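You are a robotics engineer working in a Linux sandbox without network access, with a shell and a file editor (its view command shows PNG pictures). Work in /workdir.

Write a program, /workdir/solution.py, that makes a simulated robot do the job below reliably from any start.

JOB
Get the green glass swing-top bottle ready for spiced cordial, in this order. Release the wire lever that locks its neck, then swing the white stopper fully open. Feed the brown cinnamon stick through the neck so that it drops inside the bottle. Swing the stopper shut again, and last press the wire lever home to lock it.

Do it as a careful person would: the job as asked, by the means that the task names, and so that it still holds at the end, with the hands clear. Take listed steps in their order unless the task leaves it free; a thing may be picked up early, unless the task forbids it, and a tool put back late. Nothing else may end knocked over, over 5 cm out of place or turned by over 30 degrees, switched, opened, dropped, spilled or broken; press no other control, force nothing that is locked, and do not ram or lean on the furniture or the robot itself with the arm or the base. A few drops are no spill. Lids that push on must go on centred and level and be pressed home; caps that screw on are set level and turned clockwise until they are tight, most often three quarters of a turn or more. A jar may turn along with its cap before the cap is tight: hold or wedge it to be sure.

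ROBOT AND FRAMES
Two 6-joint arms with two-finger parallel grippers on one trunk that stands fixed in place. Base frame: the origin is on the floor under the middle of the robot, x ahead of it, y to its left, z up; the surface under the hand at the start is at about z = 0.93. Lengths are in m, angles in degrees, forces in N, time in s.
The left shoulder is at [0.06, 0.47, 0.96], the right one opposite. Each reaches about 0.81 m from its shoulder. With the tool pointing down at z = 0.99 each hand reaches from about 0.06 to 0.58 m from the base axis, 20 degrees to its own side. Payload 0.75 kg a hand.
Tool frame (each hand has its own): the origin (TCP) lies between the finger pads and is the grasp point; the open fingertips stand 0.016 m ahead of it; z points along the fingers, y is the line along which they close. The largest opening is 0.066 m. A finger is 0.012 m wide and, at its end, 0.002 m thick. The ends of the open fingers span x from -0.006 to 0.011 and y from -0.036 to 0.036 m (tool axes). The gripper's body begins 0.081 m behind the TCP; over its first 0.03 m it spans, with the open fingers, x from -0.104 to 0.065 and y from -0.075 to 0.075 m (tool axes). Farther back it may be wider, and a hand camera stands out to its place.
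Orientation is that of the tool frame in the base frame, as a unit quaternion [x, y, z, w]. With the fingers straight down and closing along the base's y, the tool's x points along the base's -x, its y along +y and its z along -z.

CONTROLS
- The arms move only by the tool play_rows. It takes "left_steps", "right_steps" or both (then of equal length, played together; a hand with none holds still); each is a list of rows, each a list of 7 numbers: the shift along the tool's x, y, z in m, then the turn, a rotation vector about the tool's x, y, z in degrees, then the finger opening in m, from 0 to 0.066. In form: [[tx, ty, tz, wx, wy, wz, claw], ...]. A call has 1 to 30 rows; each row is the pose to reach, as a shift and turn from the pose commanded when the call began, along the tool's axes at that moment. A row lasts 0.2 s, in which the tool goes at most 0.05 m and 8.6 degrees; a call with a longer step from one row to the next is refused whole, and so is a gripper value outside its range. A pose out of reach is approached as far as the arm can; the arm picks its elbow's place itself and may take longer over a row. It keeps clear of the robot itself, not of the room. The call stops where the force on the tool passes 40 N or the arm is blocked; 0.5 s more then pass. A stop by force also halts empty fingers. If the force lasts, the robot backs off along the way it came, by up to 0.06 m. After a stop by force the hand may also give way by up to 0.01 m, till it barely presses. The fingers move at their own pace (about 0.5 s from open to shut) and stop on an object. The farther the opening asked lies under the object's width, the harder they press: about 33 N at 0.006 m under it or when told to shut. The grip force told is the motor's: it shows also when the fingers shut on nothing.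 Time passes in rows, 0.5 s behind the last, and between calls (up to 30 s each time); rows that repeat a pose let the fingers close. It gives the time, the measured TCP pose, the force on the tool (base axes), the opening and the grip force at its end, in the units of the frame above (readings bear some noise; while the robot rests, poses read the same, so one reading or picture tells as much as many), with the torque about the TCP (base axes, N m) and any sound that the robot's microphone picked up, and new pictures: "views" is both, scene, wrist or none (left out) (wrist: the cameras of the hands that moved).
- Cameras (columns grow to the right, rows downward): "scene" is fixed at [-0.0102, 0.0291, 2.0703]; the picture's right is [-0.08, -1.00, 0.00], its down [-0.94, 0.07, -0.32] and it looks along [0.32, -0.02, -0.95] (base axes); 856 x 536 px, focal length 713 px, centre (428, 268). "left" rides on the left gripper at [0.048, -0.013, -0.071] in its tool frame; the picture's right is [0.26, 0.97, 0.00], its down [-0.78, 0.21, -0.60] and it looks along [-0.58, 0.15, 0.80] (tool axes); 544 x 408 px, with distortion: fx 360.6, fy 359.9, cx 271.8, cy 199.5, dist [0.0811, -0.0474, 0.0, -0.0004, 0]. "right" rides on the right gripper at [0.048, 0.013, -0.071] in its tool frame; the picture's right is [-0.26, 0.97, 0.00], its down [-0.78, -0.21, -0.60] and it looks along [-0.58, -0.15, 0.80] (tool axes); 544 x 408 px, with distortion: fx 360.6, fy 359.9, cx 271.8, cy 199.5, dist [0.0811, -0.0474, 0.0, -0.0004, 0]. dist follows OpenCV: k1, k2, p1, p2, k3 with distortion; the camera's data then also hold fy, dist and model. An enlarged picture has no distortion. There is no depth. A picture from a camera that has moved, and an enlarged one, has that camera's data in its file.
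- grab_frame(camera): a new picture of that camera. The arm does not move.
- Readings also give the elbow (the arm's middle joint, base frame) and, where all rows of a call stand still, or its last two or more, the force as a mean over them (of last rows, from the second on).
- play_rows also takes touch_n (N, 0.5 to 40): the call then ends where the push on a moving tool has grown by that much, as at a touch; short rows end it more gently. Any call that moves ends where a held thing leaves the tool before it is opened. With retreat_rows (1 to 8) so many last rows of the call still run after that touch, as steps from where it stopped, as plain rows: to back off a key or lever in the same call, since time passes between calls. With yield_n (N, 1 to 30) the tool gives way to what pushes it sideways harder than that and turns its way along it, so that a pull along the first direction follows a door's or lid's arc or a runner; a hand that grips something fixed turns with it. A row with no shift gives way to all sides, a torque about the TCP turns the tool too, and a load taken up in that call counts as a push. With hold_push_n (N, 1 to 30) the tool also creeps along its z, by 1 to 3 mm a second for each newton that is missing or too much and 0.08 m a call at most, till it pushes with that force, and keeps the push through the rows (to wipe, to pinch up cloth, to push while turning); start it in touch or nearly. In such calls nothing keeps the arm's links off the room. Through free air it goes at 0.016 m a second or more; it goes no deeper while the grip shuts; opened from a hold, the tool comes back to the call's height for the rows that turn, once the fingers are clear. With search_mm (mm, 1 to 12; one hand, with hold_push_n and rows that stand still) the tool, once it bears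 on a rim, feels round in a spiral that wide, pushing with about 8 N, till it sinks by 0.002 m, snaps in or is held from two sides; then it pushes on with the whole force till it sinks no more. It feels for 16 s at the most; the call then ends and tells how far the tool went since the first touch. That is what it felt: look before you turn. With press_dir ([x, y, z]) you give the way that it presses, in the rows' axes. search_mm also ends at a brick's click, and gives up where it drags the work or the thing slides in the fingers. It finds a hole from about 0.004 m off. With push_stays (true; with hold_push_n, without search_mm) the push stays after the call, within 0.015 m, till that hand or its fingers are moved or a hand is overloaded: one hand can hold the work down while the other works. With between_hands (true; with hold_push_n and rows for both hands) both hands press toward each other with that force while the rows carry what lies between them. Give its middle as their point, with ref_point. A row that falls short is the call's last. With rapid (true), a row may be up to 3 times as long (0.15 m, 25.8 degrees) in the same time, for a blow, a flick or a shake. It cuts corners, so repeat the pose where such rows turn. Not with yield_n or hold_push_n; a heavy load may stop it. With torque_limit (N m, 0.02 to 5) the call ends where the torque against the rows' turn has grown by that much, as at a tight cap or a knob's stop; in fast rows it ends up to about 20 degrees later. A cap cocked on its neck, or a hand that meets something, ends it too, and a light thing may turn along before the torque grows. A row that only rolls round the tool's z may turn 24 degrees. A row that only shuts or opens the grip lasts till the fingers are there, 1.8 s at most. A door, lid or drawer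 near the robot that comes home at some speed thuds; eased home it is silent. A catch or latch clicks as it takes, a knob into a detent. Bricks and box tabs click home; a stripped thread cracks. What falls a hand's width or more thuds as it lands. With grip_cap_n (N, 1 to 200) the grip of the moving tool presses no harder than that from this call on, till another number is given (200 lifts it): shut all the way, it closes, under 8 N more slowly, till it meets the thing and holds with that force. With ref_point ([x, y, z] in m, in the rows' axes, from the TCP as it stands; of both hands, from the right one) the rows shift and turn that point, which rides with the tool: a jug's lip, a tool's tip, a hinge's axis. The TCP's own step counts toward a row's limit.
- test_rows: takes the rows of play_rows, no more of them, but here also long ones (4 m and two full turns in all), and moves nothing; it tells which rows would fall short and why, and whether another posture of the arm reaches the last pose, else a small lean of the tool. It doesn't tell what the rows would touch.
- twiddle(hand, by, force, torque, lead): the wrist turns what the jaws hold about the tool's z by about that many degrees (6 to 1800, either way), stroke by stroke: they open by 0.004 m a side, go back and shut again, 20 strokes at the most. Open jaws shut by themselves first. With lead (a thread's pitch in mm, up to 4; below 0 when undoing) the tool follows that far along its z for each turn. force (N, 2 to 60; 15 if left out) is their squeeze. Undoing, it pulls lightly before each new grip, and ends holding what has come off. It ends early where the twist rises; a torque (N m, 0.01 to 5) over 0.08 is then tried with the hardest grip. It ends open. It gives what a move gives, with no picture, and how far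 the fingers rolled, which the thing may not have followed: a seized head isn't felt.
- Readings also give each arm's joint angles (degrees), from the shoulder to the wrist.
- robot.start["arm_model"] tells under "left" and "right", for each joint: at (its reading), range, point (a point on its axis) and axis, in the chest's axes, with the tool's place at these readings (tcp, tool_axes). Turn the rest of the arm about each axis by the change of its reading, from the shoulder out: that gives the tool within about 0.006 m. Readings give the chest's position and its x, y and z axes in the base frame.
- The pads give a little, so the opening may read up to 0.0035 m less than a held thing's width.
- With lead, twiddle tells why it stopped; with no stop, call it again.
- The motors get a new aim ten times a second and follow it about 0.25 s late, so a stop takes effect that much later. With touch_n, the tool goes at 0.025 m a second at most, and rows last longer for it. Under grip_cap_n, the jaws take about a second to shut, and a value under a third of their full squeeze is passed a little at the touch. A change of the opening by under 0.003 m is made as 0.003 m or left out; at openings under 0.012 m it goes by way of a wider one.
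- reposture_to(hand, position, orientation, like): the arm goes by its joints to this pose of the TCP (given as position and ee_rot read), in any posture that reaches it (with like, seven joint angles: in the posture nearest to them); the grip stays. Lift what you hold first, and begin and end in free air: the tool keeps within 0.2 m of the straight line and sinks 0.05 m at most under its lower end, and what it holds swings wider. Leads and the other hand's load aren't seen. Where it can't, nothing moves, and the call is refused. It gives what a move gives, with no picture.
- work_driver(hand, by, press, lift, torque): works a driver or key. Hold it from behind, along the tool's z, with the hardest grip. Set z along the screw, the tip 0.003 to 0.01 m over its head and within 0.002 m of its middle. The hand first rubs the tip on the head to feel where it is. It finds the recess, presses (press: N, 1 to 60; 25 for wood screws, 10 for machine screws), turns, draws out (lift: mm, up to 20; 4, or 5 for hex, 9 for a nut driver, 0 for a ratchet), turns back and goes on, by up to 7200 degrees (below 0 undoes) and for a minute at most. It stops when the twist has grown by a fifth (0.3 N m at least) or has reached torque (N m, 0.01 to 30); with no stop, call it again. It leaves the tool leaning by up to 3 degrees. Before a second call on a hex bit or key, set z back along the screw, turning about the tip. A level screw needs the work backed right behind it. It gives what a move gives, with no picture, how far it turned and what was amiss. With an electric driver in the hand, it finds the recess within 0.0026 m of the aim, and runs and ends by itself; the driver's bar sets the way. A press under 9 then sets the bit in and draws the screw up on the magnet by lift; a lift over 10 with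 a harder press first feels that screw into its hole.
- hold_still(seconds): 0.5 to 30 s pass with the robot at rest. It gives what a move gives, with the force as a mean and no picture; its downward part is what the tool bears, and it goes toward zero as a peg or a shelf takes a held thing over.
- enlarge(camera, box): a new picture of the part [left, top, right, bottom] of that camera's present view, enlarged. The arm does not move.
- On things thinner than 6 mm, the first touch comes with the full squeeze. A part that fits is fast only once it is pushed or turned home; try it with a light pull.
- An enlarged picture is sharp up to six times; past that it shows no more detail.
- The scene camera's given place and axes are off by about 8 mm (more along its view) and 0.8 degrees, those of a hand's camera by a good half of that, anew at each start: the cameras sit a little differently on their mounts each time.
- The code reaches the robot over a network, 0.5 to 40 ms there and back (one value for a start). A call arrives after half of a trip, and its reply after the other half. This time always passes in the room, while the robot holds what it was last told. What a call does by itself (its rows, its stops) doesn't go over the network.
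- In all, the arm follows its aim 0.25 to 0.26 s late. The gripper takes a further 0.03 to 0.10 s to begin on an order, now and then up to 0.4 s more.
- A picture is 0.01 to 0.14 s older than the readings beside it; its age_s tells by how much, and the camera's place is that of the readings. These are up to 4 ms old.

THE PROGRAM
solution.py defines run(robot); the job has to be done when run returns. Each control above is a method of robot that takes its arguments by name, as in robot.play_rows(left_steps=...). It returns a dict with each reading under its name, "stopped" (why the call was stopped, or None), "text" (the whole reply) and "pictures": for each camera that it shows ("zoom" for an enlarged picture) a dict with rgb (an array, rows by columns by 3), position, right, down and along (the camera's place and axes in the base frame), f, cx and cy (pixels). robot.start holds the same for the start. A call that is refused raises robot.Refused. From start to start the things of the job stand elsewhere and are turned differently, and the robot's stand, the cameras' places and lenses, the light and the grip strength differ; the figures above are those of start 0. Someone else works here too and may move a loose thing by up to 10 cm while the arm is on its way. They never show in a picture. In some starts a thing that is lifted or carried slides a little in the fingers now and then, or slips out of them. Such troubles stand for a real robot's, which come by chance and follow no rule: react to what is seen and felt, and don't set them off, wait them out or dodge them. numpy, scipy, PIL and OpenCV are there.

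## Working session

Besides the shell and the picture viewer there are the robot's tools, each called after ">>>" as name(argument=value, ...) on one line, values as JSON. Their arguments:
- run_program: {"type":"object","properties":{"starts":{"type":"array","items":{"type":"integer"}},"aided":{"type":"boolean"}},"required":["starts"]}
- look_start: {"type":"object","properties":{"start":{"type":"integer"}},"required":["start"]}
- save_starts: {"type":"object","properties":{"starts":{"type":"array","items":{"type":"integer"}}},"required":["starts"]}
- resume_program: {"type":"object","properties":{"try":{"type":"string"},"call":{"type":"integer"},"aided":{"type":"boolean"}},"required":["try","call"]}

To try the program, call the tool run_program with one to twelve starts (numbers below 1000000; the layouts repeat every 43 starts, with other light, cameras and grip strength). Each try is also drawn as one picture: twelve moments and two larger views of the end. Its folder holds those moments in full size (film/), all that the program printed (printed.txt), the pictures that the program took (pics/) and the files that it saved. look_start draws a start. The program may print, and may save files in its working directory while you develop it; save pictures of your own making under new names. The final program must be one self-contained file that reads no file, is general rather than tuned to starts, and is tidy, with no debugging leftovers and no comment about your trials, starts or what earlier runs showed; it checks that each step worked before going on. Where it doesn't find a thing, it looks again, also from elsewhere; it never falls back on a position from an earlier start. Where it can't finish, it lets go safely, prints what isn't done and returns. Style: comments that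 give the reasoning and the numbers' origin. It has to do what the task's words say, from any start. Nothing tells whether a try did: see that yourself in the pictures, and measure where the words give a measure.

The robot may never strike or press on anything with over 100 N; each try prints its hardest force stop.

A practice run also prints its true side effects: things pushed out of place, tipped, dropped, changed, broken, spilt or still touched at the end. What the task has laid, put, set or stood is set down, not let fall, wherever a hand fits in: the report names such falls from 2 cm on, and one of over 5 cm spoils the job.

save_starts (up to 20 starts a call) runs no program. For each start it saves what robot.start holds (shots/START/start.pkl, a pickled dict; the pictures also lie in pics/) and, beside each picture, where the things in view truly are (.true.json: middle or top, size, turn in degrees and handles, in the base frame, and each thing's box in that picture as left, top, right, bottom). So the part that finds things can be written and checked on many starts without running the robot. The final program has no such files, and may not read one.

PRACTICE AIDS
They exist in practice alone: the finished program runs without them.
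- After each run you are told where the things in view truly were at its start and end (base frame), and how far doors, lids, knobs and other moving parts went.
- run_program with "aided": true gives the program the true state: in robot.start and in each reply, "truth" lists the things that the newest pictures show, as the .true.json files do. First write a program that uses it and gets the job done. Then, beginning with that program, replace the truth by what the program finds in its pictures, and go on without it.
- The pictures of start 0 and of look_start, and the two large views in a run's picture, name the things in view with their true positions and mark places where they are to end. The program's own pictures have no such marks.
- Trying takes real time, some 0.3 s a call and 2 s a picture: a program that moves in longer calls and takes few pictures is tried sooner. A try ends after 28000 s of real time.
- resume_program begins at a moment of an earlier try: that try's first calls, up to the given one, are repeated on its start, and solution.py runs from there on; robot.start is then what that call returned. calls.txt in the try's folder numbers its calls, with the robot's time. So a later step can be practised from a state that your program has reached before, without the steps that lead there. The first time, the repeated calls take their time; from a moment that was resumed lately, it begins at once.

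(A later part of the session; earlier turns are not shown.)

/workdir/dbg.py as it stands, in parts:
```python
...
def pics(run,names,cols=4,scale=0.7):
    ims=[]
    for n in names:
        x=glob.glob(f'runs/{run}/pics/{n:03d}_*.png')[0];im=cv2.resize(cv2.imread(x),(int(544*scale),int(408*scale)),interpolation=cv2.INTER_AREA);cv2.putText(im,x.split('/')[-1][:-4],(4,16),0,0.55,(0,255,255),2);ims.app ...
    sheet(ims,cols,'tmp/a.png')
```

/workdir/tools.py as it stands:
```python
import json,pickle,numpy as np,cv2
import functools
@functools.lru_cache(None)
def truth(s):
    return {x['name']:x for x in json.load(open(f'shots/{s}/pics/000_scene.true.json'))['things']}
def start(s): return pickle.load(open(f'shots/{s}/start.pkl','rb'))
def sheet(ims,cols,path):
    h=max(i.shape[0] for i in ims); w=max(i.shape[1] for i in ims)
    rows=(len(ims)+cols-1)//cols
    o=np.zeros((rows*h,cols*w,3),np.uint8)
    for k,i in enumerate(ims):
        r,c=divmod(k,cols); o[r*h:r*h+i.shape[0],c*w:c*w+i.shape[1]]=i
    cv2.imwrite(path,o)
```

```bash
cd /workdir && cmp core.py solution.py
```

```text
(no output)
```

>>> run_program(starts=[2024,2025,2026,2027,2028,2029,2030,2031,2032,2033,2034,2035])

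```text
start 2024: the program ran to its end; ended at 456 s after 272 calls; force stops 0; side effects: none; picture: runs/041_start2024/film.png
truly, at the start (base frame, m): apple bottle wire lever middle [0.45, 0.021, 1.107], turned to -0.0 degrees (shut 0.0, open 60.0); apple bottle stopper middle [0.443, 0.005, 1.142], turned to -0.0 degrees (shut 0.0, open 130.0); cinnamon stick middle [0.588, -0.197, 0.934], turned 126.0 degrees; apple bottle middle [0.443, 0.006, 1.032], turned 153.0 degrees
truly, at the end (base frame, m): apple bottle wire lever middle [0.451, 0.021, 1.107], turned to -0.0 degrees (shut 0.0, open 60.0); apple bottle stopper middle [0.444, 0.005, 1.142], turned to -0.0 degrees (shut 0.0, open 130.0); cinnamon stick middle [0.43, 0.004, 0.969], turned -82.0 degrees; apple bottle middle [0.444, 0.006, 1.032], turned 154.0 degrees
truly, parts that move: apple bottle wire lever turns from 0 (shut) to 60 (open) degrees: -0 at the start, -0 to 60 on the way, -0 at the end; apple bottle stopper turns from 0 (shut) to 130 (open) degrees: -0 at the start, -0 to 130 on the way, -0 at the end; drawer unit top drawer slides from 0 (shut) to 400 (open) mm: 0 at the start, 0 to 0 on the way, 0 at the end; drawer unit third drawer slides from 0 (shut) to 400 (open) mm: 0 at the start, 0 to 0 on the way, 0 at the end
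Done.

start 2025: the program ran to its end; ended at 397 s after 233 calls; force stops 0; side effects: none; picture: runs/041_start2025/film.png
truly, at the start (base frame, m): apple bottle wire lever middle [0.448, 0.089, 1.107], turned to -0.0 degrees (shut 0.0, open 60.0); apple bottle stopper middle [0.441, 0.073, 1.142], turned to -0.0 degrees (shut 0.0, open 130.0); cinnamon stick middle [0.29, -0.15, 0.934], turned 169.0 degrees; apple bottle middle [0.441, 0.074, 1.032], turned 154.0 degrees; coffee mill crank middle [0.61, -0.456, 1.119], turned to -0.0 degrees (shut 0.0, open 360.0); pistachio middle [0.553, 0.535, 0.942], turned -120.0 degrees; pistachio middle [0.553, 0.559, 0.942], turned -100.0 degrees; pistachio middle [0.569, 0.524, 0.942], turned -68.0 degrees; pistachio middle [0.563, 0.547, 0.941], turned -86.0 degrees; coffee canister middle [0.58, -0.57, 0.97], turned -90.0 degrees; pistachio middle [0.576, 0.534, 0.941], turned -33.0 degrees; grey bowl middle [0.585, 0.547, 0.962], turned 0.0 degrees; pistachio middle [0.567, 0.577, 0.942], turned 174.0 degrees; pistachio middle [0.584, 0.519, 0.942], turned 30.0 degrees; pistachio middle [0.574, 0.566, 0.941], turned -148.0 degrees; coffee mill middle [0.61, -0.4, 1.011], turned -90.0 degrees
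truly, at the end (base frame, m): apple bottle wire lever middle [0.458, 0.076, 1.107], turned to -0.0 degrees (shut 0.0, open 60.0); apple bottle stopper middle [0.45, 0.061, 1.142], turned to -0.0 degrees (shut 0.0, open 130.0); cinnamon stick middle [0.452, 0.062, 0.969], turned -82.0 degrees; apple bottle middle [0.45, 0.061, 1.032], turned 153.0 degrees; coffee mill crank middle [0.61, -0.456, 1.119], turned to -0.0 degrees (shut 0.0, open 360.0); pistachio middle [0.553, 0.535, 0.942], turned -120.0 degrees; pistachio middle [0.553, 0.559, 0.942], turned -100.0 degrees; pistachio middle [0.569, 0.524, 0.942], turned -68.0 degrees; pistachio middle [0.563, 0.547, 0.941], turned -86.0 degrees; coffee canister middle [0.58, -0.57, 0.97], turned -90.0 degrees; pistachio middle [0.576, 0.534, 0.941], turned -33.0 degrees; grey bowl middle [0.585, 0.547, 0.962], turned 0.0 degrees; pistachio middle [0.567, 0.577, 0.942], turned 174.0 degrees; pistachio middle [0.584, 0.519, 0.942], turned 30.0 degrees; pistachio middle [0.574, 0.566, 0.941], turned -148.0 degrees; coffee mill middle [0.61, -0.4, 1.011], turned -90.0 degrees
truly, parts that move: apple bottle wire lever turns from 0 (shut) to 60 (open) degrees: -0 at the start, -0 to 60 on the way, -0 at the end; apple bottle stopper turns from 0 (shut) to 130 (open) degrees: -0 at the start, -0 to 130 on the way, -0 at the end; coffee mill crank turns from 0 (shut) to 360 (open) degrees: -0 at the start, -0 to -0 on the way, -0 at the end; mug wall cupboard flap turns from 0 (shut) to 85 (open) degrees: 0 at the start, 0 to 0 on the way, 0 at the end; baking cabinet top drawer slides from 0 (shut) to 400 (open) mm: 0 at the start, 0 to 0 on the way, 0 at the end; drawer unit top drawer slides from 0 (shut) to 400 (open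) mm: 0 at the start, 0 to 0 on the way, 0 at the end; coffee maker switch turns from 0 (shut) to 24 (open) degrees: -0 at the start, -0 to -0 on the way, -0 at the end
Could not drop the cinnamon stick into the bottle: the stick was not seen where it should be.
Done.

start 2026: the program ran to its end; ended at 390 s after 226 calls; force stops 0; side effects: none; picture: runs/041_start2026/film.png
truly, at the start (base frame, m): apple bottle wire lever middle [0.47, 0.008, 1.107], turned to -0.0 degrees (shut 0.0, open 60.0); apple bottle stopper middle [0.477, 0.024, 1.142], turned to -0.0 degrees (shut 0.0, open 130.0); cinnamon stick middle [0.339, -0.175, 0.934], turned 35.0 degrees; apple bottle middle [0.477, 0.023, 1.032], turned -24.0 degrees; pistachio middle [0.613, 0.497, 0.941], turned -86.0 degrees; pistachio middle [0.619, 0.474, 0.942], turned -68.0 degrees; pistachio middle [0.617, 0.527, 0.942], turned 174.0 degrees; pistachio middle [0.626, 0.484, 0.941], turned -33.0 degrees; grey bowl middle [0.635, 0.497, 0.962], turned 0.0 degrees; pistachio middle [0.624, 0.516, 0.941], turned -148.0 degrees; pistachio middle [0.634, 0.469, 0.942], turned 30.0 degrees; pistachio middle [0.636, 0.497, 0.941], turned 92.0 degrees; grounds cup middle [0.636, -0.45, 0.967], turned -90.0 degrees; coffee mill middle [0.66, -0.45, 1.011], turned -90.0 degrees; pistachio middle [0.635, 0.531, 0.943], turned 116.0 degrees; pistachio middle [0.644, 0.483, 0.942], turned 19.0 degrees
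truly, at the end (base frame, m): apple bottle wire lever middle [0.477, -0.006, 1.107], turned to -0.0 degrees (shut 0.0, open 60.0); apple bottle stopper middle [0.483, 0.01, 1.142], turned to -0.0 degrees (shut 0.0, open 130.0); cinnamon stick middle [0.493, 0.012, 0.968], turned -81.0 degrees; apple bottle middle [0.483, 0.01, 1.032], turned -22.0 degrees; coffee mill crank middle [0.66, -0.506, 1.119], turned to -0.0 degrees (shut 0.0, open 360.0); pistachio middle [0.613, 0.497, 0.941], turned -86.0 degrees; pistachio middle [0.619, 0.474, 0.942], turned -68.0 degrees; pistachio middle [0.617, 0.527, 0.942], turned 174.0 degrees; pistachio middle [0.626, 0.484, 0.941], turned -33.0 degrees; grey bowl middle [0.635, 0.497, 0.962], turned 0.0 degrees; pistachio middle [0.624, 0.516, 0.941], turned -148.0 degrees; pistachio middle [0.634, 0.469, 0.942], turned 30.0 degrees; pistachio middle [0.636, 0.497, 0.941], turned 92.0 degrees; grounds cup middle [0.636, -0.45, 0.967], turned -90.0 degrees; coffee mill middle [0.66, -0.45, 1.011], turned -90.0 degrees; pistachio middle [0.635, 0.531, 0.943], turned 116.0 degrees
truly, parts that move: apple bottle wire lever turns from 0 (shut) to 60 (open) degrees: -0 at the start, -0 to 60 on the way, -0 at the end; apple bottle stopper turns from 0 (shut) to 130 (open) degrees: -0 at the start, -0 to 130 on the way, -0 at the end; mug wall cupboard flap turns from 0 (shut) to 85 (open) degrees: 0 at the start, 0 to 0 on the way, 0 at the end; baking cabinet top drawer slides from 0 (shut) to 400 (open) mm: 0 at the start, 0 to 0 on the way, 0 at the end; drawer unit top drawer slides from 0 (shut) to 400 (open) mm: 0 at the start, 0 to 0 on the way, 0 at the end; coffee mill crank turns from 0 (shut) to 360 (open) degrees: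 -0 at the start, -0 to -0 on the way, -0 at the end
Done.

start 2027: the program ran to its end; ended at 421 s after 246 calls; force stops 0; side effects: none; picture: runs/041_start2027/film.png
truly, at the start (base frame, m): apple bottle wire lever middle [0.518, 0.078, 1.107], turned to -0.0 degrees (shut 0.0, open 60.0); apple bottle stopper middle [0.525, 0.094, 1.142], turned to -0.0 degrees (shut 0.0, open 130.0); cinnamon stick middle [0.428, -0.141, 0.934], turned 99.0 degrees; apple bottle middle [0.525, 0.093, 1.032], turned -26.0 degrees; pistachio middle [0.613, 0.547, 0.941], turned -86.0 degrees; pistachio middle [0.619, 0.524, 0.942], turned -68.0 degrees; pistachio middle [0.626, 0.534, 0.941], turned -33.0 degrees; coffee canister middle [0.63, -0.57, 0.97], turned -90.0 degrees; grey bowl middle [0.635, 0.547, 0.962], turned 0.0 degrees; pistachio middle [0.617, 0.577, 0.942], turned 174.0 degrees; pistachio middle [0.634, 0.519, 0.942], turned 30.0 degrees; pistachio middle [0.624, 0.566, 0.941], turned -148.0 degrees; pistachio middle [0.636, 0.547, 0.941], turned 92.0 degrees; grounds cup middle [0.636, -0.4, 0.967], turned -90.0 degrees; coffee mill middle [0.66, -0.4, 1.011], turned -90.0 degrees; pistachio middle [0.644, 0.533, 0.942], turned 19.0 degrees
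truly, at the end (base frame, m): apple bottle wire lever middle [0.516, 0.075, 1.107], turned to -0.0 degrees (shut 0.0, open 60.0); apple bottle stopper middle [0.523, 0.091, 1.142], turned to -0.0 degrees (shut 0.0, open 130.0); cinnamon stick middle [0.54, 0.096, 0.969], turned 93.0 degrees; apple bottle middle [0.523, 0.09, 1.032], turned -24.0 degrees; coffee mill crank middle [0.66, -0.456, 1.119], turned to -0.0 degrees (shut 0.0, open 360.0); pistachio middle [0.613, 0.547, 0.941], turned -86.0 degrees; pistachio middle [0.619, 0.524, 0.942], turned -68.0 degrees; pistachio middle [0.626, 0.534, 0.941], turned -33.0 degrees; coffee canister middle [0.63, -0.57, 0.97], turned -90.0 degrees; grey bowl middle [0.635, 0.547, 0.962], turned 0.0 degrees; pistachio middle [0.617, 0.577, 0.942], turned 174.0 degrees; pistachio middle [0.634, 0.519, 0.942], turned 30.0 degrees; pistachio middle [0.624, 0.566, 0.941], turned -148.0 degrees; pistachio middle [0.636, 0.547, 0.941], turned 92.0 degrees; grounds cup middle [0.636, -0.4, 0.967], turned -90.0 degrees; coffee mill middle [0.66, -0.4, 1.011], turned -90.0 degrees
truly, parts that move: apple bottle wire lever turns from 0 (shut) to 60 (open) degrees: -0 at the start, -0 to 60 on the way, -0 at the end; apple bottle stopper turns from 0 (shut) to 130 (open) degrees: -0 at the start, -0 to 130 on the way, -0 at the end; baking cabinet top drawer slides from 0 (shut) to 400 (open) mm: 0 at the start, 0 to 0 on the way, 0 at the end; mug wall cupboard flap turns from 0 (shut) to 85 (open) degrees: 0 at the start, 0 to 0 on the way, 0 at the end; drawer unit top drawer slides from 0 (shut) to 400 (open) mm: 0 at the start, 0 to 0 on the way, 0 at the end; coffee mill crank turns from 0 (shut) to 360 (open) degrees: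 -0 at the start, -0 to -0 on the way, -0 at the end
Done.

start 2028: the program ran to its end; ended at 409 s after 239 calls; force stops 0; side effects: none; picture: runs/041_start2028/film.png
truly, at the start (base frame, m): apple bottle wire lever middle [0.448, 0.021, 1.107], turned to -0.0 degrees (shut 0.0, open 60.0); apple bottle stopper middle [0.447, 0.038, 1.142], turned to -0.0 degrees (shut 0.0, open 130.0); cinnamon stick middle [0.619, -0.159, 0.934], turned -56.0 degrees; apple bottle middle [0.447, 0.037, 1.032], turned 5.0 degrees; pistachio middle [0.603, 0.485, 0.942], turned -120.0 degrees; pistachio middle [0.613, 0.497, 0.941], turned -86.0 degrees; pistachio middle [0.619, 0.474, 0.942], turned -68.0 degrees; pistachio middle [0.617, 0.527, 0.942], turned 174.0 degrees; pistachio middle [0.626, 0.484, 0.941], turned -33.0 degrees; grey bowl middle [0.635, 0.497, 0.962], turned 0.0 degrees; pistachio middle [0.624, 0.516, 0.941], turned -148.0 degrees; pistachio middle [0.634, 0.469, 0.942], turned 30.0 degrees; pistachio middle [0.636, 0.497, 0.941], turned 92.0 degrees; pistachio middle [0.635, 0.531, 0.943], turned 116.0 degrees; grounds cup middle [0.636, -0.45, 0.967], turned -90.0 degrees; coffee mill middle [0.66, -0.45, 1.011], turned -90.0 degrees
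truly, at the end (base frame, m): apple bottle wire lever middle [0.446, 0.02, 1.107], turned to -0.0 degrees (shut 0.0, open 60.0); apple bottle stopper middle [0.445, 0.038, 1.142], turned to -0.0 degrees (shut 0.0, open 130.0); cinnamon stick middle [0.444, 0.024, 0.969], turned -87.0 degrees; apple bottle middle [0.445, 0.037, 1.032], turned 3.0 degrees; coffee mill crank middle [0.66, -0.506, 1.119], turned to -0.0 degrees (shut 0.0, open 360.0); pistachio middle [0.603, 0.485, 0.942], turned -120.0 degrees; pistachio middle [0.613, 0.497, 0.941], turned -86.0 degrees; pistachio middle [0.619, 0.474, 0.942], turned -68.0 degrees; pistachio middle [0.617, 0.527, 0.942], turned 174.0 degrees; pistachio middle [0.626, 0.484, 0.941], turned -33.0 degrees; grey bowl middle [0.635, 0.497, 0.962], turned 0.0 degrees; pistachio middle [0.624, 0.516, 0.941], turned -148.0 degrees; pistachio middle [0.634, 0.469, 0.942], turned 30.0 degrees; pistachio middle [0.636, 0.497, 0.941], turned 92.0 degrees; pistachio middle [0.635, 0.531, 0.943], turned 116.0 degrees; grounds cup middle [0.636, -0.45, 0.967], turned -90.0 degrees
truly, parts that move: apple bottle wire lever turns from 0 (shut) to 60 (open) degrees: -0 at the start, -0 to 60 on the way, -0 at the end; apple bottle stopper turns from 0 (shut) to 130 (open) degrees: -0 at the start, -0 to 130 on the way, -0 at the end; mug wall cupboard flap turns from 0 (shut) to 85 (open) degrees: 0 at the start, 0 to 0 on the way, 0 at the end; baking cabinet top drawer slides from 0 (shut) to 400 (open) mm: 0 at the start, 0 to 0 on the way, 0 at the end; drawer unit top drawer slides from 0 (shut) to 400 (open) mm: 0 at the start, 0 to 0 on the way, 0 at the end; coffee mill crank turns from 0 (shut) to 360 (open) degrees: -0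 at the start, -0 to -0 on the way, -0 at the end
Done.

start 2029: the program ran to its end; ended at 494 s after 299 calls; force stops 0; side effects: none; picture: runs/041_start2029/film.png
truly, at the start (base frame, m): apple bottle wire lever middle [0.34, 0.042, 1.107], turned to -0.0 degrees (shut 0.0, open 60.0); apple bottle stopper middle [0.357, 0.039, 1.142], turned to -0.0 degrees (shut 0.0, open 130.0); cinnamon stick middle [0.349, -0.121, 0.934], turned 3.0 degrees; apple bottle middle [0.356, 0.039, 1.032], turned -101.0 degrees; pistachio middle [0.603, 0.535, 0.942], turned -120.0 degrees; pistachio middle [0.613, 0.547, 0.941], turned -86.0 degrees; pistachio middle [0.619, 0.524, 0.942], turned -68.0 degrees; pistachio middle [0.626, 0.534, 0.941], turned -33.0 degrees; coffee canister middle [0.63, -0.57, 0.97], turned -90.0 degrees; grey bowl middle [0.635, 0.547, 0.962], turned 0.0 degrees; pistachio middle [0.617, 0.577, 0.942], turned 174.0 degrees; pistachio middle [0.624, 0.566, 0.941], turned -148.0 degrees; pistachio middle [0.634, 0.519, 0.942], turned 30.0 degrees; pistachio middle [0.636, 0.547, 0.941], turned 92.0 degrees; grounds cup middle [0.636, -0.4, 0.967], turned -90.0 degrees; coffee mill middle [0.66, -0.4, 1.011], turned -90.0 degrees
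truly, at the end (base frame, m): apple bottle wire lever middle [0.34, 0.037, 1.107], turned to -0.0 degrees (shut 0.0, open 60.0); apple bottle stopper middle [0.357, 0.033, 1.142], turned to -0.0 degrees (shut 0.0, open 130.0); cinnamon stick middle [0.356, 0.02, 0.969], turned 162.0 degrees; apple bottle middle [0.356, 0.033, 1.032], turned -105.0 degrees; coffee mill crank middle [0.66, -0.456, 1.119], turned to -0.0 degrees (shut 0.0, open 360.0); pistachio middle [0.603, 0.535, 0.942], turned -120.0 degrees; pistachio middle [0.613, 0.547, 0.941], turned -86.0 degrees; pistachio middle [0.619, 0.524, 0.942], turned -68.0 degrees; coffee canister middle [0.63, -0.57, 0.97], turned -90.0 degrees; pistachio middle [0.626, 0.534, 0.941], turned -33.0 degrees; pistachio middle [0.617, 0.577, 0.942], turned 174.0 degrees; grey bowl middle [0.635, 0.547, 0.962], turned 0.0 degrees; pistachio middle [0.624, 0.566, 0.941], turned -148.0 degrees; pistachio middle [0.634, 0.519, 0.942], turned 30.0 degrees; pistachio middle [0.636, 0.547, 0.941], turned 92.0 degrees; grounds cup middle [0.636, -0.4, 0.967], turned -90.0 degrees
truly, parts that move: apple bottle wire lever turns from 0 (shut) to 60 (open) degrees: -0 at the start, -0 to 60 on the way, -0 at the end; apple bottle stopper turns from 0 (shut) to 130 (open) degrees: -0 at the start, -0 to 130 on the way, -0 at the end; baking cabinet top drawer slides from 0 (shut) to 400 (open) mm: 0 at the start, 0 to 0 on the way, 0 at the end; mug wall cupboard flap turns from 0 (shut) to 85 (open) degrees: 0 at the start, 0 to 0 on the way, 0 at the end; drawer unit top drawer slides from 0 (shut) to 400 (open) mm: 0 at the start, 0 to 0 on the way, 0 at the end; coffee mill crank turns from 0 (shut) to 360 (open) degrees: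 -0 at the start, -0 to -0 on the way, -0 at the end
Done.

start 2030: the program ran to its end; ended at 766 s after 441 calls; force stops 0; side effects: none; picture: runs/041_start2030/film.png
truly, at the start (base frame, m): apple bottle wire lever middle [0.485, 0.087, 1.107], turned to -0.0 degrees (shut 0.0, open 60.0); apple bottle stopper middle [0.493, 0.071, 1.142], turned to -0.0 degrees (shut 0.0, open 130.0); cinnamon stick middle [0.502, -0.36, 0.934], turned -170.0 degrees; apple bottle middle [0.493, 0.072, 1.032], turned -153.0 degrees; coffee mill crank middle [0.71, -0.556, 1.119], turned to -0.0 degrees (shut 0.0, open 360.0); pistachio middle [0.674, 0.466, 0.941], turned -148.0 degrees; grey bowl middle [0.685, 0.447, 0.962], turned 0.0 degrees; pistachio middle [0.676, 0.434, 0.941], turned -33.0 degrees; pistachio middle [0.685, 0.481, 0.943], turned 116.0 degrees; pistachio middle [0.686, 0.447, 0.941], turned 92.0 degrees; pistachio middle [0.684, 0.419, 0.942], turned 30.0 degrees; dip bowl middle [0.655, 0.645, 0.96], turned 0.0 degrees; grounds cup middle [0.686, -0.5, 0.967], turned -90.0 degrees; coffee mill middle [0.71, -0.5, 1.011], turned -90.0 degrees; pistachio middle [0.693, 0.46, 0.941], turned 145.0 degrees
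truly, at the end (base frame, m): apple bottle wire lever middle [0.495, 0.084, 1.107], turned to -0.0 degrees (shut 0.0, open 60.0); apple bottle stopper middle [0.501, 0.068, 1.142], turned to -0.0 degrees (shut 0.0, open 130.0); cinnamon stick middle [0.508, 0.08, 0.968], turned -37.0 degrees; apple bottle middle [0.501, 0.069, 1.032], turned -158.0 degrees; coffee mill crank middle [0.71, -0.556, 1.119], turned to -0.0 degrees (shut 0.0, open 360.0); pistachio middle [0.674, 0.466, 0.941], turned -148.0 degrees; grey bowl middle [0.685, 0.447, 0.962], turned 0.0 degrees; pistachio middle [0.676, 0.434, 0.941], turned -33.0 degrees; pistachio middle [0.685, 0.481, 0.943], turned 116.0 degrees; pistachio middle [0.686, 0.447, 0.941], turned 92.0 degrees; pistachio middle [0.684, 0.419, 0.942], turned 30.0 degrees; dip bowl middle [0.655, 0.645, 0.96], turned 0.0 degrees; grounds cup middle [0.686, -0.5, 0.967], turned -90.0 degrees; coffee mill middle [0.71, -0.5, 1.011], turned -90.0 degrees; pistachio middle [0.693, 0.46, 0.941], turned 145.0 degrees
truly, parts that move: apple bottle wire lever turns from 0 (shut) to 60 (open) degrees: -0 at the start, -0 to 60 on the way, -0 at the end; apple bottle stopper turns from 0 (shut) to 130 (open) degrees: -0 at the start, -0 to 130 on the way, -0 at the end; coffee mill crank turns from 0 (shut) to 360 (open) degrees: -0 at the start, -0 to -0 on the way, -0 at the end; drawer unit top drawer slides from 0 (shut) to 400 (open) mm: 0 at the start, 0 to 0 on the way, 0 at the end; baking cabinet top drawer slides from 0 (shut) to 400 (open) mm: 0 at the start, 0 to 0 on the way, 0 at the end
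Could not drop the cinnamon stick into the bottle: the stick stands too far out of the fingers.
Could not drop the cinnamon stick into the bottle: the stick stands too far out of the fingers.
Done.

start 2031: the program ran to its end; ended at 445 s after 262 calls; force stops 0; side effects: none; picture: runs/041_start2031/film.png
truly, at the start (base frame, m): apple bottle wire lever middle [0.503, 0.012, 1.107], turned to -0.0 degrees (shut 0.0, open 60.0); apple bottle stopper middle [0.497, -0.005, 1.142], turned to -0.0 degrees (shut 0.0, open 130.0); cinnamon stick middle [0.565, -0.178, 0.934], turned -144.0 degrees; apple bottle middle [0.497, -0.004, 1.032], turned 160.0 degrees; pistachio middle [0.653, 0.535, 0.942], turned -120.0 degrees; pistachio middle [0.653, 0.559, 0.942], turned -100.0 degrees; coffee canister middle [0.68, -0.57, 0.97], turned -90.0 degrees; grey bowl middle [0.685, 0.547, 0.962], turned 0.0 degrees; pistachio middle [0.674, 0.566, 0.941], turned -148.0 degrees; pistachio middle [0.684, 0.519, 0.942], turned 30.0 degrees
truly, at the end (base frame, m): apple bottle wire lever middle [0.504, 0.011, 1.107], turned to -0.0 degrees (shut 0.0, open 60.0); apple bottle stopper middle [0.498, -0.005, 1.142], turned to -0.0 degrees (shut 0.0, open 130.0); cinnamon stick middle [0.488, 0.001, 0.968], turned -102.0 degrees; apple bottle middle [0.499, -0.004, 1.032], turned 161.0 degrees; pistachio middle [0.653, 0.535, 0.942], turned -120.0 degrees; pistachio middle [0.653, 0.559, 0.942], turned -100.0 degrees; coffee canister middle [0.68, -0.57, 0.97], turned -90.0 degrees; grey bowl middle [0.685, 0.547, 0.962], turned 0.0 degrees; pistachio middle [0.674, 0.566, 0.941], turned -148.0 degrees; pistachio middle [0.684, 0.519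, 0.942], turned 30.0 degrees; grounds cup middle [0.686, -0.4, 0.967], turned -90.0 degrees
truly, parts that move: apple bottle wire lever turns from 0 (shut) to 60 (open) degrees: -0 at the start, -0 to 60 on the way, -0 at the end; apple bottle stopper turns from 0 (shut) to 130 (open) degrees: -0 at the start, -0 to 130 on the way, -0 at the end; drawer unit top drawer slides from 0 (shut) to 400 (open) mm: 0 at the start, 0 to 0 on the way, 0 at the end; coffee mill crank turns from 0 (shut) to 360 (open) degrees: -0 at the start, -0 to -0 on the way, -0 at the end; baking cabinet top drawer slides from 0 (shut) to 400 (open) mm: 0 at the start, 0 to 0 on the way, 0 at the end
Done.

start 2032: the program ran to its end; ended at 474 s after 278 calls; force stops 0; side effects: none; picture: runs/041_start2032/film.png
truly, at the start (base frame, m): apple bottle wire lever middle [0.432, 0.09, 1.107], turned to -0.0 degrees (shut 0.0, open 60.0); apple bottle stopper middle [0.439, 0.074, 1.142], turned to -0.0 degrees (shut 0.0, open 130.0); cinnamon stick middle [0.363, -0.246, 0.934], turned 171.0 degrees; apple bottle middle [0.439, 0.075, 1.032], turned -155.0 degrees; coffee mill crank middle [0.61, -0.456, 1.119], turned to -0.0 degrees (shut 0.0, open 360.0); pistachio middle [0.553, 0.535, 0.942], turned -120.0 degrees; pistachio middle [0.553, 0.559, 0.942], turned -100.0 degrees; pistachio middle [0.569, 0.524, 0.942], turned -68.0 degrees; pistachio middle [0.563, 0.547, 0.941], turned -86.0 degrees; pistachio middle [0.576, 0.534, 0.941], turned -33.0 degrees; coffee canister middle [0.58, -0.57, 0.97], turned -90.0 degrees; grey bowl middle [0.585, 0.547, 0.962], turned 0.0 degrees; pistachio middle [0.567, 0.577, 0.942], turned 174.0 degrees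; pistachio middle [0.584, 0.519, 0.942], turned 30.0 degrees; pistachio middle [0.574, 0.566, 0.941], turned -148.0 degrees; coffee mill middle [0.61, -0.4, 1.011], turned -90.0 degrees
truly, at the end (base frame, m): apple bottle wire lever middle [0.429, 0.098, 1.107], turned to -0.0 degrees (shut 0.0, open 60.0); apple bottle stopper middle [0.436, 0.082, 1.142], turned to -0.0 degrees (shut 0.0, open 130.0); cinnamon stick middle [0.433, 0.082, 0.969], turned -33.0 degrees; apple bottle middle [0.436, 0.082, 1.032], turned -157.0 degrees; coffee mill crank middle [0.61, -0.456, 1.119], turned to -0.0 degrees (shut 0.0, open 360.0); pistachio middle [0.553, 0.535, 0.942], turned -120.0 degrees; pistachio middle [0.553, 0.559, 0.942], turned -100.0 degrees; pistachio middle [0.569, 0.524, 0.942], turned -68.0 degrees; pistachio middle [0.563, 0.547, 0.941], turned -86.0 degrees; pistachio middle [0.576, 0.534, 0.941], turned -33.0 degrees; grey bowl middle [0.585, 0.547, 0.962], turned 0.0 degrees; coffee canister middle [0.58, -0.57, 0.97], turned -90.0 degrees; pistachio middle [0.567, 0.577, 0.942], turned 174.0 degrees; pistachio middle [0.584, 0.519, 0.942], turned 30.0 degrees; pistachio middle [0.574, 0.566, 0.941], turned -148.0 degrees; coffee mill middle [0.61, -0.4, 1.011], turned -90.0 degrees
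truly, parts that move: apple bottle wire lever turns from 0 (shut) to 60 (open) degrees: -0 at the start, -0 to 60 on the way, -0 at the end; apple bottle stopper turns from 0 (shut) to 130 (open) degrees: -0 at the start, -0 to 130 on the way, -0 at the end; coffee mill crank turns from 0 (shut) to 360 (open) degrees: -0 at the start, -0 to -0 on the way, -0 at the end; mug wall cupboard flap turns from 0 (shut) to 85 (open) degrees: 0 at the start, 0 to 0 on the way, 0 at the end; baking cabinet top drawer slides from 0 (shut) to 400 (open) mm: 0 at the start, 0 to 0 on the way, 0 at the end; drawer unit top drawer slides from 0 (shut) to 400 (open) mm: 0 at the start, 0 to 0 on the way, 0 at the end; coffee maker switch turns from 0 (shut) to 24 (open) degrees: -0 at the start, -0 to -0 on the way, -0 at the end
Done.

start 2033: the program ran to its end; ended at 600 s after 351 calls; force stops 0; side effects: none; picture: runs/041_start2033/film.png
truly, at the start (base frame, m): apple bottle wire lever middle [0.379, 0.106, 1.107], turned to -0.0 degrees (shut 0.0, open 60.0); apple bottle stopper middle [0.396, 0.108, 1.142], turned to -0.0 degrees (shut 0.0, open 130.0); cinnamon stick middle [0.367, -0.173, 0.934], turned 157.0 degrees; apple bottle middle [0.395, 0.108, 1.032], turned -84.0 degrees; coffee mill crank middle [0.66, -0.506, 1.119], turned to -0.0 degrees (shut 0.0, open 360.0); pistachio middle [0.603, 0.485, 0.942], turned -120.0 degrees; pistachio middle [0.603, 0.509, 0.942], turned -100.0 degrees; pistachio middle [0.613, 0.497, 0.941], turned -86.0 degrees; pistachio middle [0.619, 0.474, 0.942], turned -68.0 degrees; pistachio middle [0.617, 0.527, 0.942], turned 174.0 degrees; pistachio middle [0.626, 0.484, 0.941], turned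 -33.0 degrees; grey bowl middle [0.635, 0.497, 0.962], turned 0.0 degrees; pistachio middle [0.624, 0.516, 0.941], turned -148.0 degrees; pistachio middle [0.634, 0.469, 0.942], turned 30.0 degrees; pistachio middle [0.636, 0.497, 0.941], turned 92.0 degrees; pistachio middle [0.635, 0.531, 0.943], turned 116.0 degrees
truly, at the end (base frame, m): apple bottle wire lever middle [0.374, 0.105, 1.107], turned to -0.0 degrees (shut 0.0, open 60.0); apple bottle stopper middle [0.392, 0.107, 1.142], turned to -0.0 degrees (shut 0.0, open 130.0); cinnamon stick middle [0.389, 0.111, 0.969], turned 40.0 degrees; apple bottle middle [0.391, 0.107, 1.032], turned -84.0 degrees; coffee mill crank middle [0.66, -0.506, 1.119], turned to -0.0 degrees (shut 0.0, open 360.0); pistachio middle [0.603, 0.485, 0.942], turned -120.0 degrees; pistachio middle [0.603, 0.509, 0.942], turned -100.0 degrees; pistachio middle [0.613, 0.497, 0.941], turned -86.0 degrees; pistachio middle [0.619, 0.474, 0.942], turned -68.0 degrees; pistachio middle [0.617, 0.527, 0.942], turned 174.0 degrees; pistachio middle [0.626, 0.484, 0.941], turned -33.0 degrees; grey bowl middle [0.635, 0.497, 0.962], turned 0.0 degrees; pistachio middle [0.624, 0.516, 0.941], turned -148.0 degrees; pistachio middle [0.634, 0.469, 0.942], turned 30.0 degrees; pistachio middle [0.636, 0.497, 0.941], turned 92.0 degrees; pistachio middle [0.635, 0.531, 0.943], turned 116.0 degrees
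truly, parts that move: apple bottle wire lever turns from 0 (shut) to 60 (open) degrees: -0 at the start, -0 to 60 on the way, -0 at the end; apple bottle stopper turns from 0 (shut) to 130 (open) degrees: -0 at the start, -0 to 130 on the way, -0 at the end; coffee mill crank turns from 0 (shut) to 360 (open) degrees: -0 at the start, -0 to -0 on the way, -0 at the end; mug wall cupboard flap turns from 0 (shut) to 85 (open) degrees: 0 at the start, 0 to 0 on the way, 0 at the end; baking cabinet top drawer slides from 0 (shut) to 400 (open) mm: 0 at the start, 0 to 0 on the way, 0 at the end; drawer unit top drawer slides from 0 (shut) to 400 (open) mm: 0 at the start, 0 to 0 on the way, 0 at the end
Could not drop the cinnamon stick into the bottle: the stick fell beside the bottle.
Done.

start 2034: the program ran to its end; ended at 507 s after 295 calls; force stops 0; side effects: none; picture: runs/041_start2034/film.png
truly, at the start (base frame, m): apple bottle wire lever middle [0.514, 0.08, 1.107], turned to -0.0 degrees (shut 0.0, open 60.0); apple bottle stopper middle [0.531, 0.085, 1.142], turned to -0.0 degrees (shut 0.0, open 130.0); cinnamon stick middle [0.511, -0.207, 0.934], turned 165.0 degrees; apple bottle middle [0.53, 0.085, 1.032], turned -72.0 degrees; coffee mill crank middle [0.66, -0.506, 1.119], turned to -0.0 degrees (shut 0.0, open 360.0); pistachio middle [0.603, 0.485, 0.942], turned -120.0 degrees; pistachio middle [0.603, 0.509, 0.942], turned -100.0 degrees; pistachio middle [0.613, 0.497, 0.941], turned -86.0 degrees; pistachio middle [0.619, 0.474, 0.942], turned -68.0 degrees; pistachio middle [0.617, 0.527, 0.942], turned 174.0 degrees; pistachio middle [0.626, 0.484, 0.941], turned -33.0 degrees; grey bowl middle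 [0.635, 0.497, 0.962], turned 0.0 degrees; pistachio middle [0.624, 0.516, 0.941], turned -148.0 degrees; pistachio middle [0.634, 0.469, 0.942], turned 30.0 degrees; pistachio middle [0.636, 0.497, 0.941], turned 92.0 degrees; grounds cup middle [0.636, -0.45, 0.967], turned -90.0 degrees
truly, at the end (base frame, m): apple bottle wire lever middle [0.524, 0.073, 1.107], turned to -0.0 degrees (shut 0.0, open 60.0); apple bottle stopper middle [0.54, 0.079, 1.142], turned to -0.0 degrees (shut 0.0, open 130.0); cinnamon stick middle [0.533, 0.068, 0.969], turned 63.0 degrees; apple bottle middle [0.54, 0.079, 1.032], turned -69.0 degrees; coffee mill crank middle [0.66, -0.506, 1.119], turned to -0.0 degrees (shut 0.0, open 360.0); pistachio middle [0.603, 0.485, 0.942], turned -120.0 degrees; pistachio middle [0.603, 0.509, 0.942], turned -100.0 degrees; pistachio middle [0.613, 0.497, 0.941], turned -86.0 degrees; pistachio middle [0.619, 0.474, 0.942], turned -68.0 degrees; pistachio middle [0.617, 0.527, 0.942], turned 174.0 degrees; pistachio middle [0.626, 0.484, 0.941], turned -33.0 degrees; grey bowl middle [0.635, 0.497, 0.962], turned 0.0 degrees; pistachio middle [0.624, 0.516, 0.941], turned -148.0 degrees; pistachio middle [0.634, 0.469, 0.942], turned 30.0 degrees; pistachio middle [0.636, 0.497, 0.941], turned 92.0 degrees; grounds cup middle [0.636, -0.45, 0.967], turned -90.0 degrees
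truly, parts that move: apple bottle wire lever turns from 0 (shut) to 60 (open) degrees: -0 at the start, -0 to 60 on the way, -0 at the end; apple bottle stopper turns from 0 (shut) to 130 (open) degrees: -0 at the start, -0 to 130 on the way, -0 at the end; coffee mill crank turns from 0 (shut) to 360 (open) degrees: -0 at the start, -0 to -0 on the way, -0 at the end; mug wall cupboard flap turns from 0 (shut) to 85 (open) degrees: 0 at the start, 0 to 0 on the way, 0 at the end; baking cabinet top drawer slides from 0 (shut) to 400 (open) mm: 0 at the start, 0 to 0 on the way, 0 at the end; drawer unit top drawer slides from 0 (shut) to 400 (open) mm: 0 at the start, 0 to 0 on the way, 0 at the end; coffee maker switch turns from 0 (shut) to 24 (open) degrees: -0 at the start, -0 to -0 on the way, -0 at the end
Done.

start 2035: the program ran to its end; ended at 376 s after 231 calls; force stops 0; side effects: none; picture: runs/041_start2035/film.png
truly, at the start (base frame, m): apple bottle wire lever middle [0.556, 0.042, 1.107], turned to -0.0 degrees (shut 0.0, open 60.0); apple bottle stopper middle [0.54, 0.049, 1.142], turned to -0.0 degrees (shut 0.0, open 130.0); cinnamon stick middle [0.342, -0.082, 0.934], turned 40.0 degrees; apple bottle middle [0.541, 0.049, 1.032], turned 64.0 degrees; coffee mill crank middle [0.61, -0.456, 1.119], turned to -0.0 degrees (shut 0.0, open 360.0); pistachio middle [0.553, 0.535, 0.942], turned -120.0 degrees; pistachio middle [0.553, 0.559, 0.942], turned -100.0 degrees; pistachio middle [0.569, 0.524, 0.942], turned -68.0 degrees; pistachio middle [0.563, 0.547, 0.941], turned -86.0 degrees; coffee canister middle [0.58, -0.57, 0.97], turned -90.0 degrees; pistachio middle [0.576, 0.534, 0.941], turned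 -33.0 degrees; grey bowl middle [0.585, 0.547, 0.962], turned 0.0 degrees; pistachio middle [0.567, 0.577, 0.942], turned 174.0 degrees; pistachio middle [0.584, 0.519, 0.942], turned 30.0 degrees; pistachio middle [0.574, 0.566, 0.941], turned -148.0 degrees; coffee mill middle [0.61, -0.4, 1.011], turned -90.0 degrees
truly, at the end (base frame, m): apple bottle wire lever middle [0.56, 0.042, 1.107], turned to -0.0 degrees (shut 0.0, open 60.0); apple bottle stopper middle [0.544, 0.049, 1.142], turned to -0.0 degrees (shut 0.0, open 130.0); cinnamon stick middle [0.533, 0.054, 0.968], turned 55.0 degrees; apple bottle middle [0.545, 0.049, 1.032], turned 67.0 degrees; coffee mill crank middle [0.61, -0.456, 1.119], turned to -0.0 degrees (shut 0.0, open 360.0); pistachio middle [0.553, 0.535, 0.942], turned -120.0 degrees; pistachio middle [0.553, 0.559, 0.942], turned -100.0 degrees; pistachio middle [0.569, 0.524, 0.942], turned -68.0 degrees; pistachio middle [0.563, 0.547, 0.941], turned -86.0 degrees; pistachio middle [0.576, 0.534, 0.941], turned -33.0 degrees; coffee canister middle [0.58, -0.57, 0.97], turned -90.0 degrees; grey bowl middle [0.585, 0.547, 0.962], turned 0.0 degrees; pistachio middle [0.567, 0.577, 0.942], turned 174.0 degrees; pistachio middle [0.584, 0.519, 0.942], turned 30.0 degrees; pistachio middle [0.574, 0.566, 0.941], turned -148.0 degrees; coffee mill middle [0.61, -0.4, 1.011], turned -90.0 degrees
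truly, parts that move: apple bottle wire lever turns from 0 (shut) to 60 (open) degrees: -0 at the start, -0 to 60 on the way, -0 at the end; apple bottle stopper turns from 0 (shut) to 130 (open) degrees: -0 at the start, -0 to 130 on the way, -0 at the end; coffee mill crank turns from 0 (shut) to 360 (open) degrees: -0 at the start, -0 to -0 on the way, -0 at the end; mug wall cupboard flap turns from 0 (shut) to 85 (open) degrees: 0 at the start, 0 to 0 on the way, 0 at the end; baking cabinet top drawer slides from 0 (shut) to 400 (open) mm: 0 at the start, 0 to 0 on the way, 0 at the end; drawer unit top drawer slides from 0 (shut) to 400 (open) mm: 0 at the start, 0 to 0 on the way, 0 at the end; coffee maker switch turns from 0 (shut) to 24 (open) degrees: -0 at the start, -0 to -0 on the way, -0 at the end; drawer unit third drawer slides from 0 (shut) to 400 (open) mm: 0 at the start, 0 to 0 on the way, 0 at the end
Done.
```

```bash
cd /workdir && for s in 2033 2030; do ls runs/041_start$s/pics/*.png | xargs -n1 basename | sed 's/.png//;s/_zoom//' | tr '\n' ' '; echo; done
```

```text
000_left 000_right 000_scene 001_scene 002 003_scene 004 010 013 015 017 020 022 025 028 030 033 035 038 044 048 051 053 055 059 062 064 067 069 072 078 082 085 087 093 101 104 106 111 113 119 132 138_scene 139 143 147 160 163 165 166 170 171 173 174 178 179 189_scene 190 191 197_scene 198 199 200 201 203_right 204 205 206 207 209_right 210 211 212 214 217_left 218 219 220 221 223_left 224 225 226 227 230_scene 231 232 237 240 242 244 247 250 252 254 257 259 265 268 271 273 277 284 287 292 302 305 310 320 326 328 330 332 336 338 340 342 344 346 353 356 358 360 362 365 367 370 372 374 376 382 385 388 
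000_left 000_right 000_scene 001_scene 002 003_scene 004 010 013 015 017 022 025 029 032 034 037 039 042 044 050 054 057 059 061 065 068 070 073 075 080 084 087 090 093 099 108 111 114 119 121 126 139 145_scene 146 150 153 165 168 171 172 178 202 204 206 212_scene 213 217 221 236 240 242 243 246 270_scene 271 272_scene 273 274 279 282 284 286 288 291 298 302 304 309_scene 310 314 316 329 331 333 334 340 341 346 347 353 354 362_scene 363 364 365 366 371 373 378 388 390 393 401 407 409 411 415 418 420 423 425 427 434 437 440 442 444 449 454 457 459 461 463 465 467 469 476 479 481 
```

```bash
cd /workdir && PYTHONPATH=.:$PYTHONPATH python -c "
from dbg import *
pics('041_start2033',[179,189,190,191,198,199,200,201],cols=4,scale=0.7);a=cv2.imread('tmp/a.png')
pics('041_start2030',[146,153,171,172,178,221,243,246],cols=4,scale=0.7);b=cv2.imread('tmp/a.png')
cv2.imwrite('tmp/a.png',np.vstack([a,b]))"
```

```text
(no output)
```

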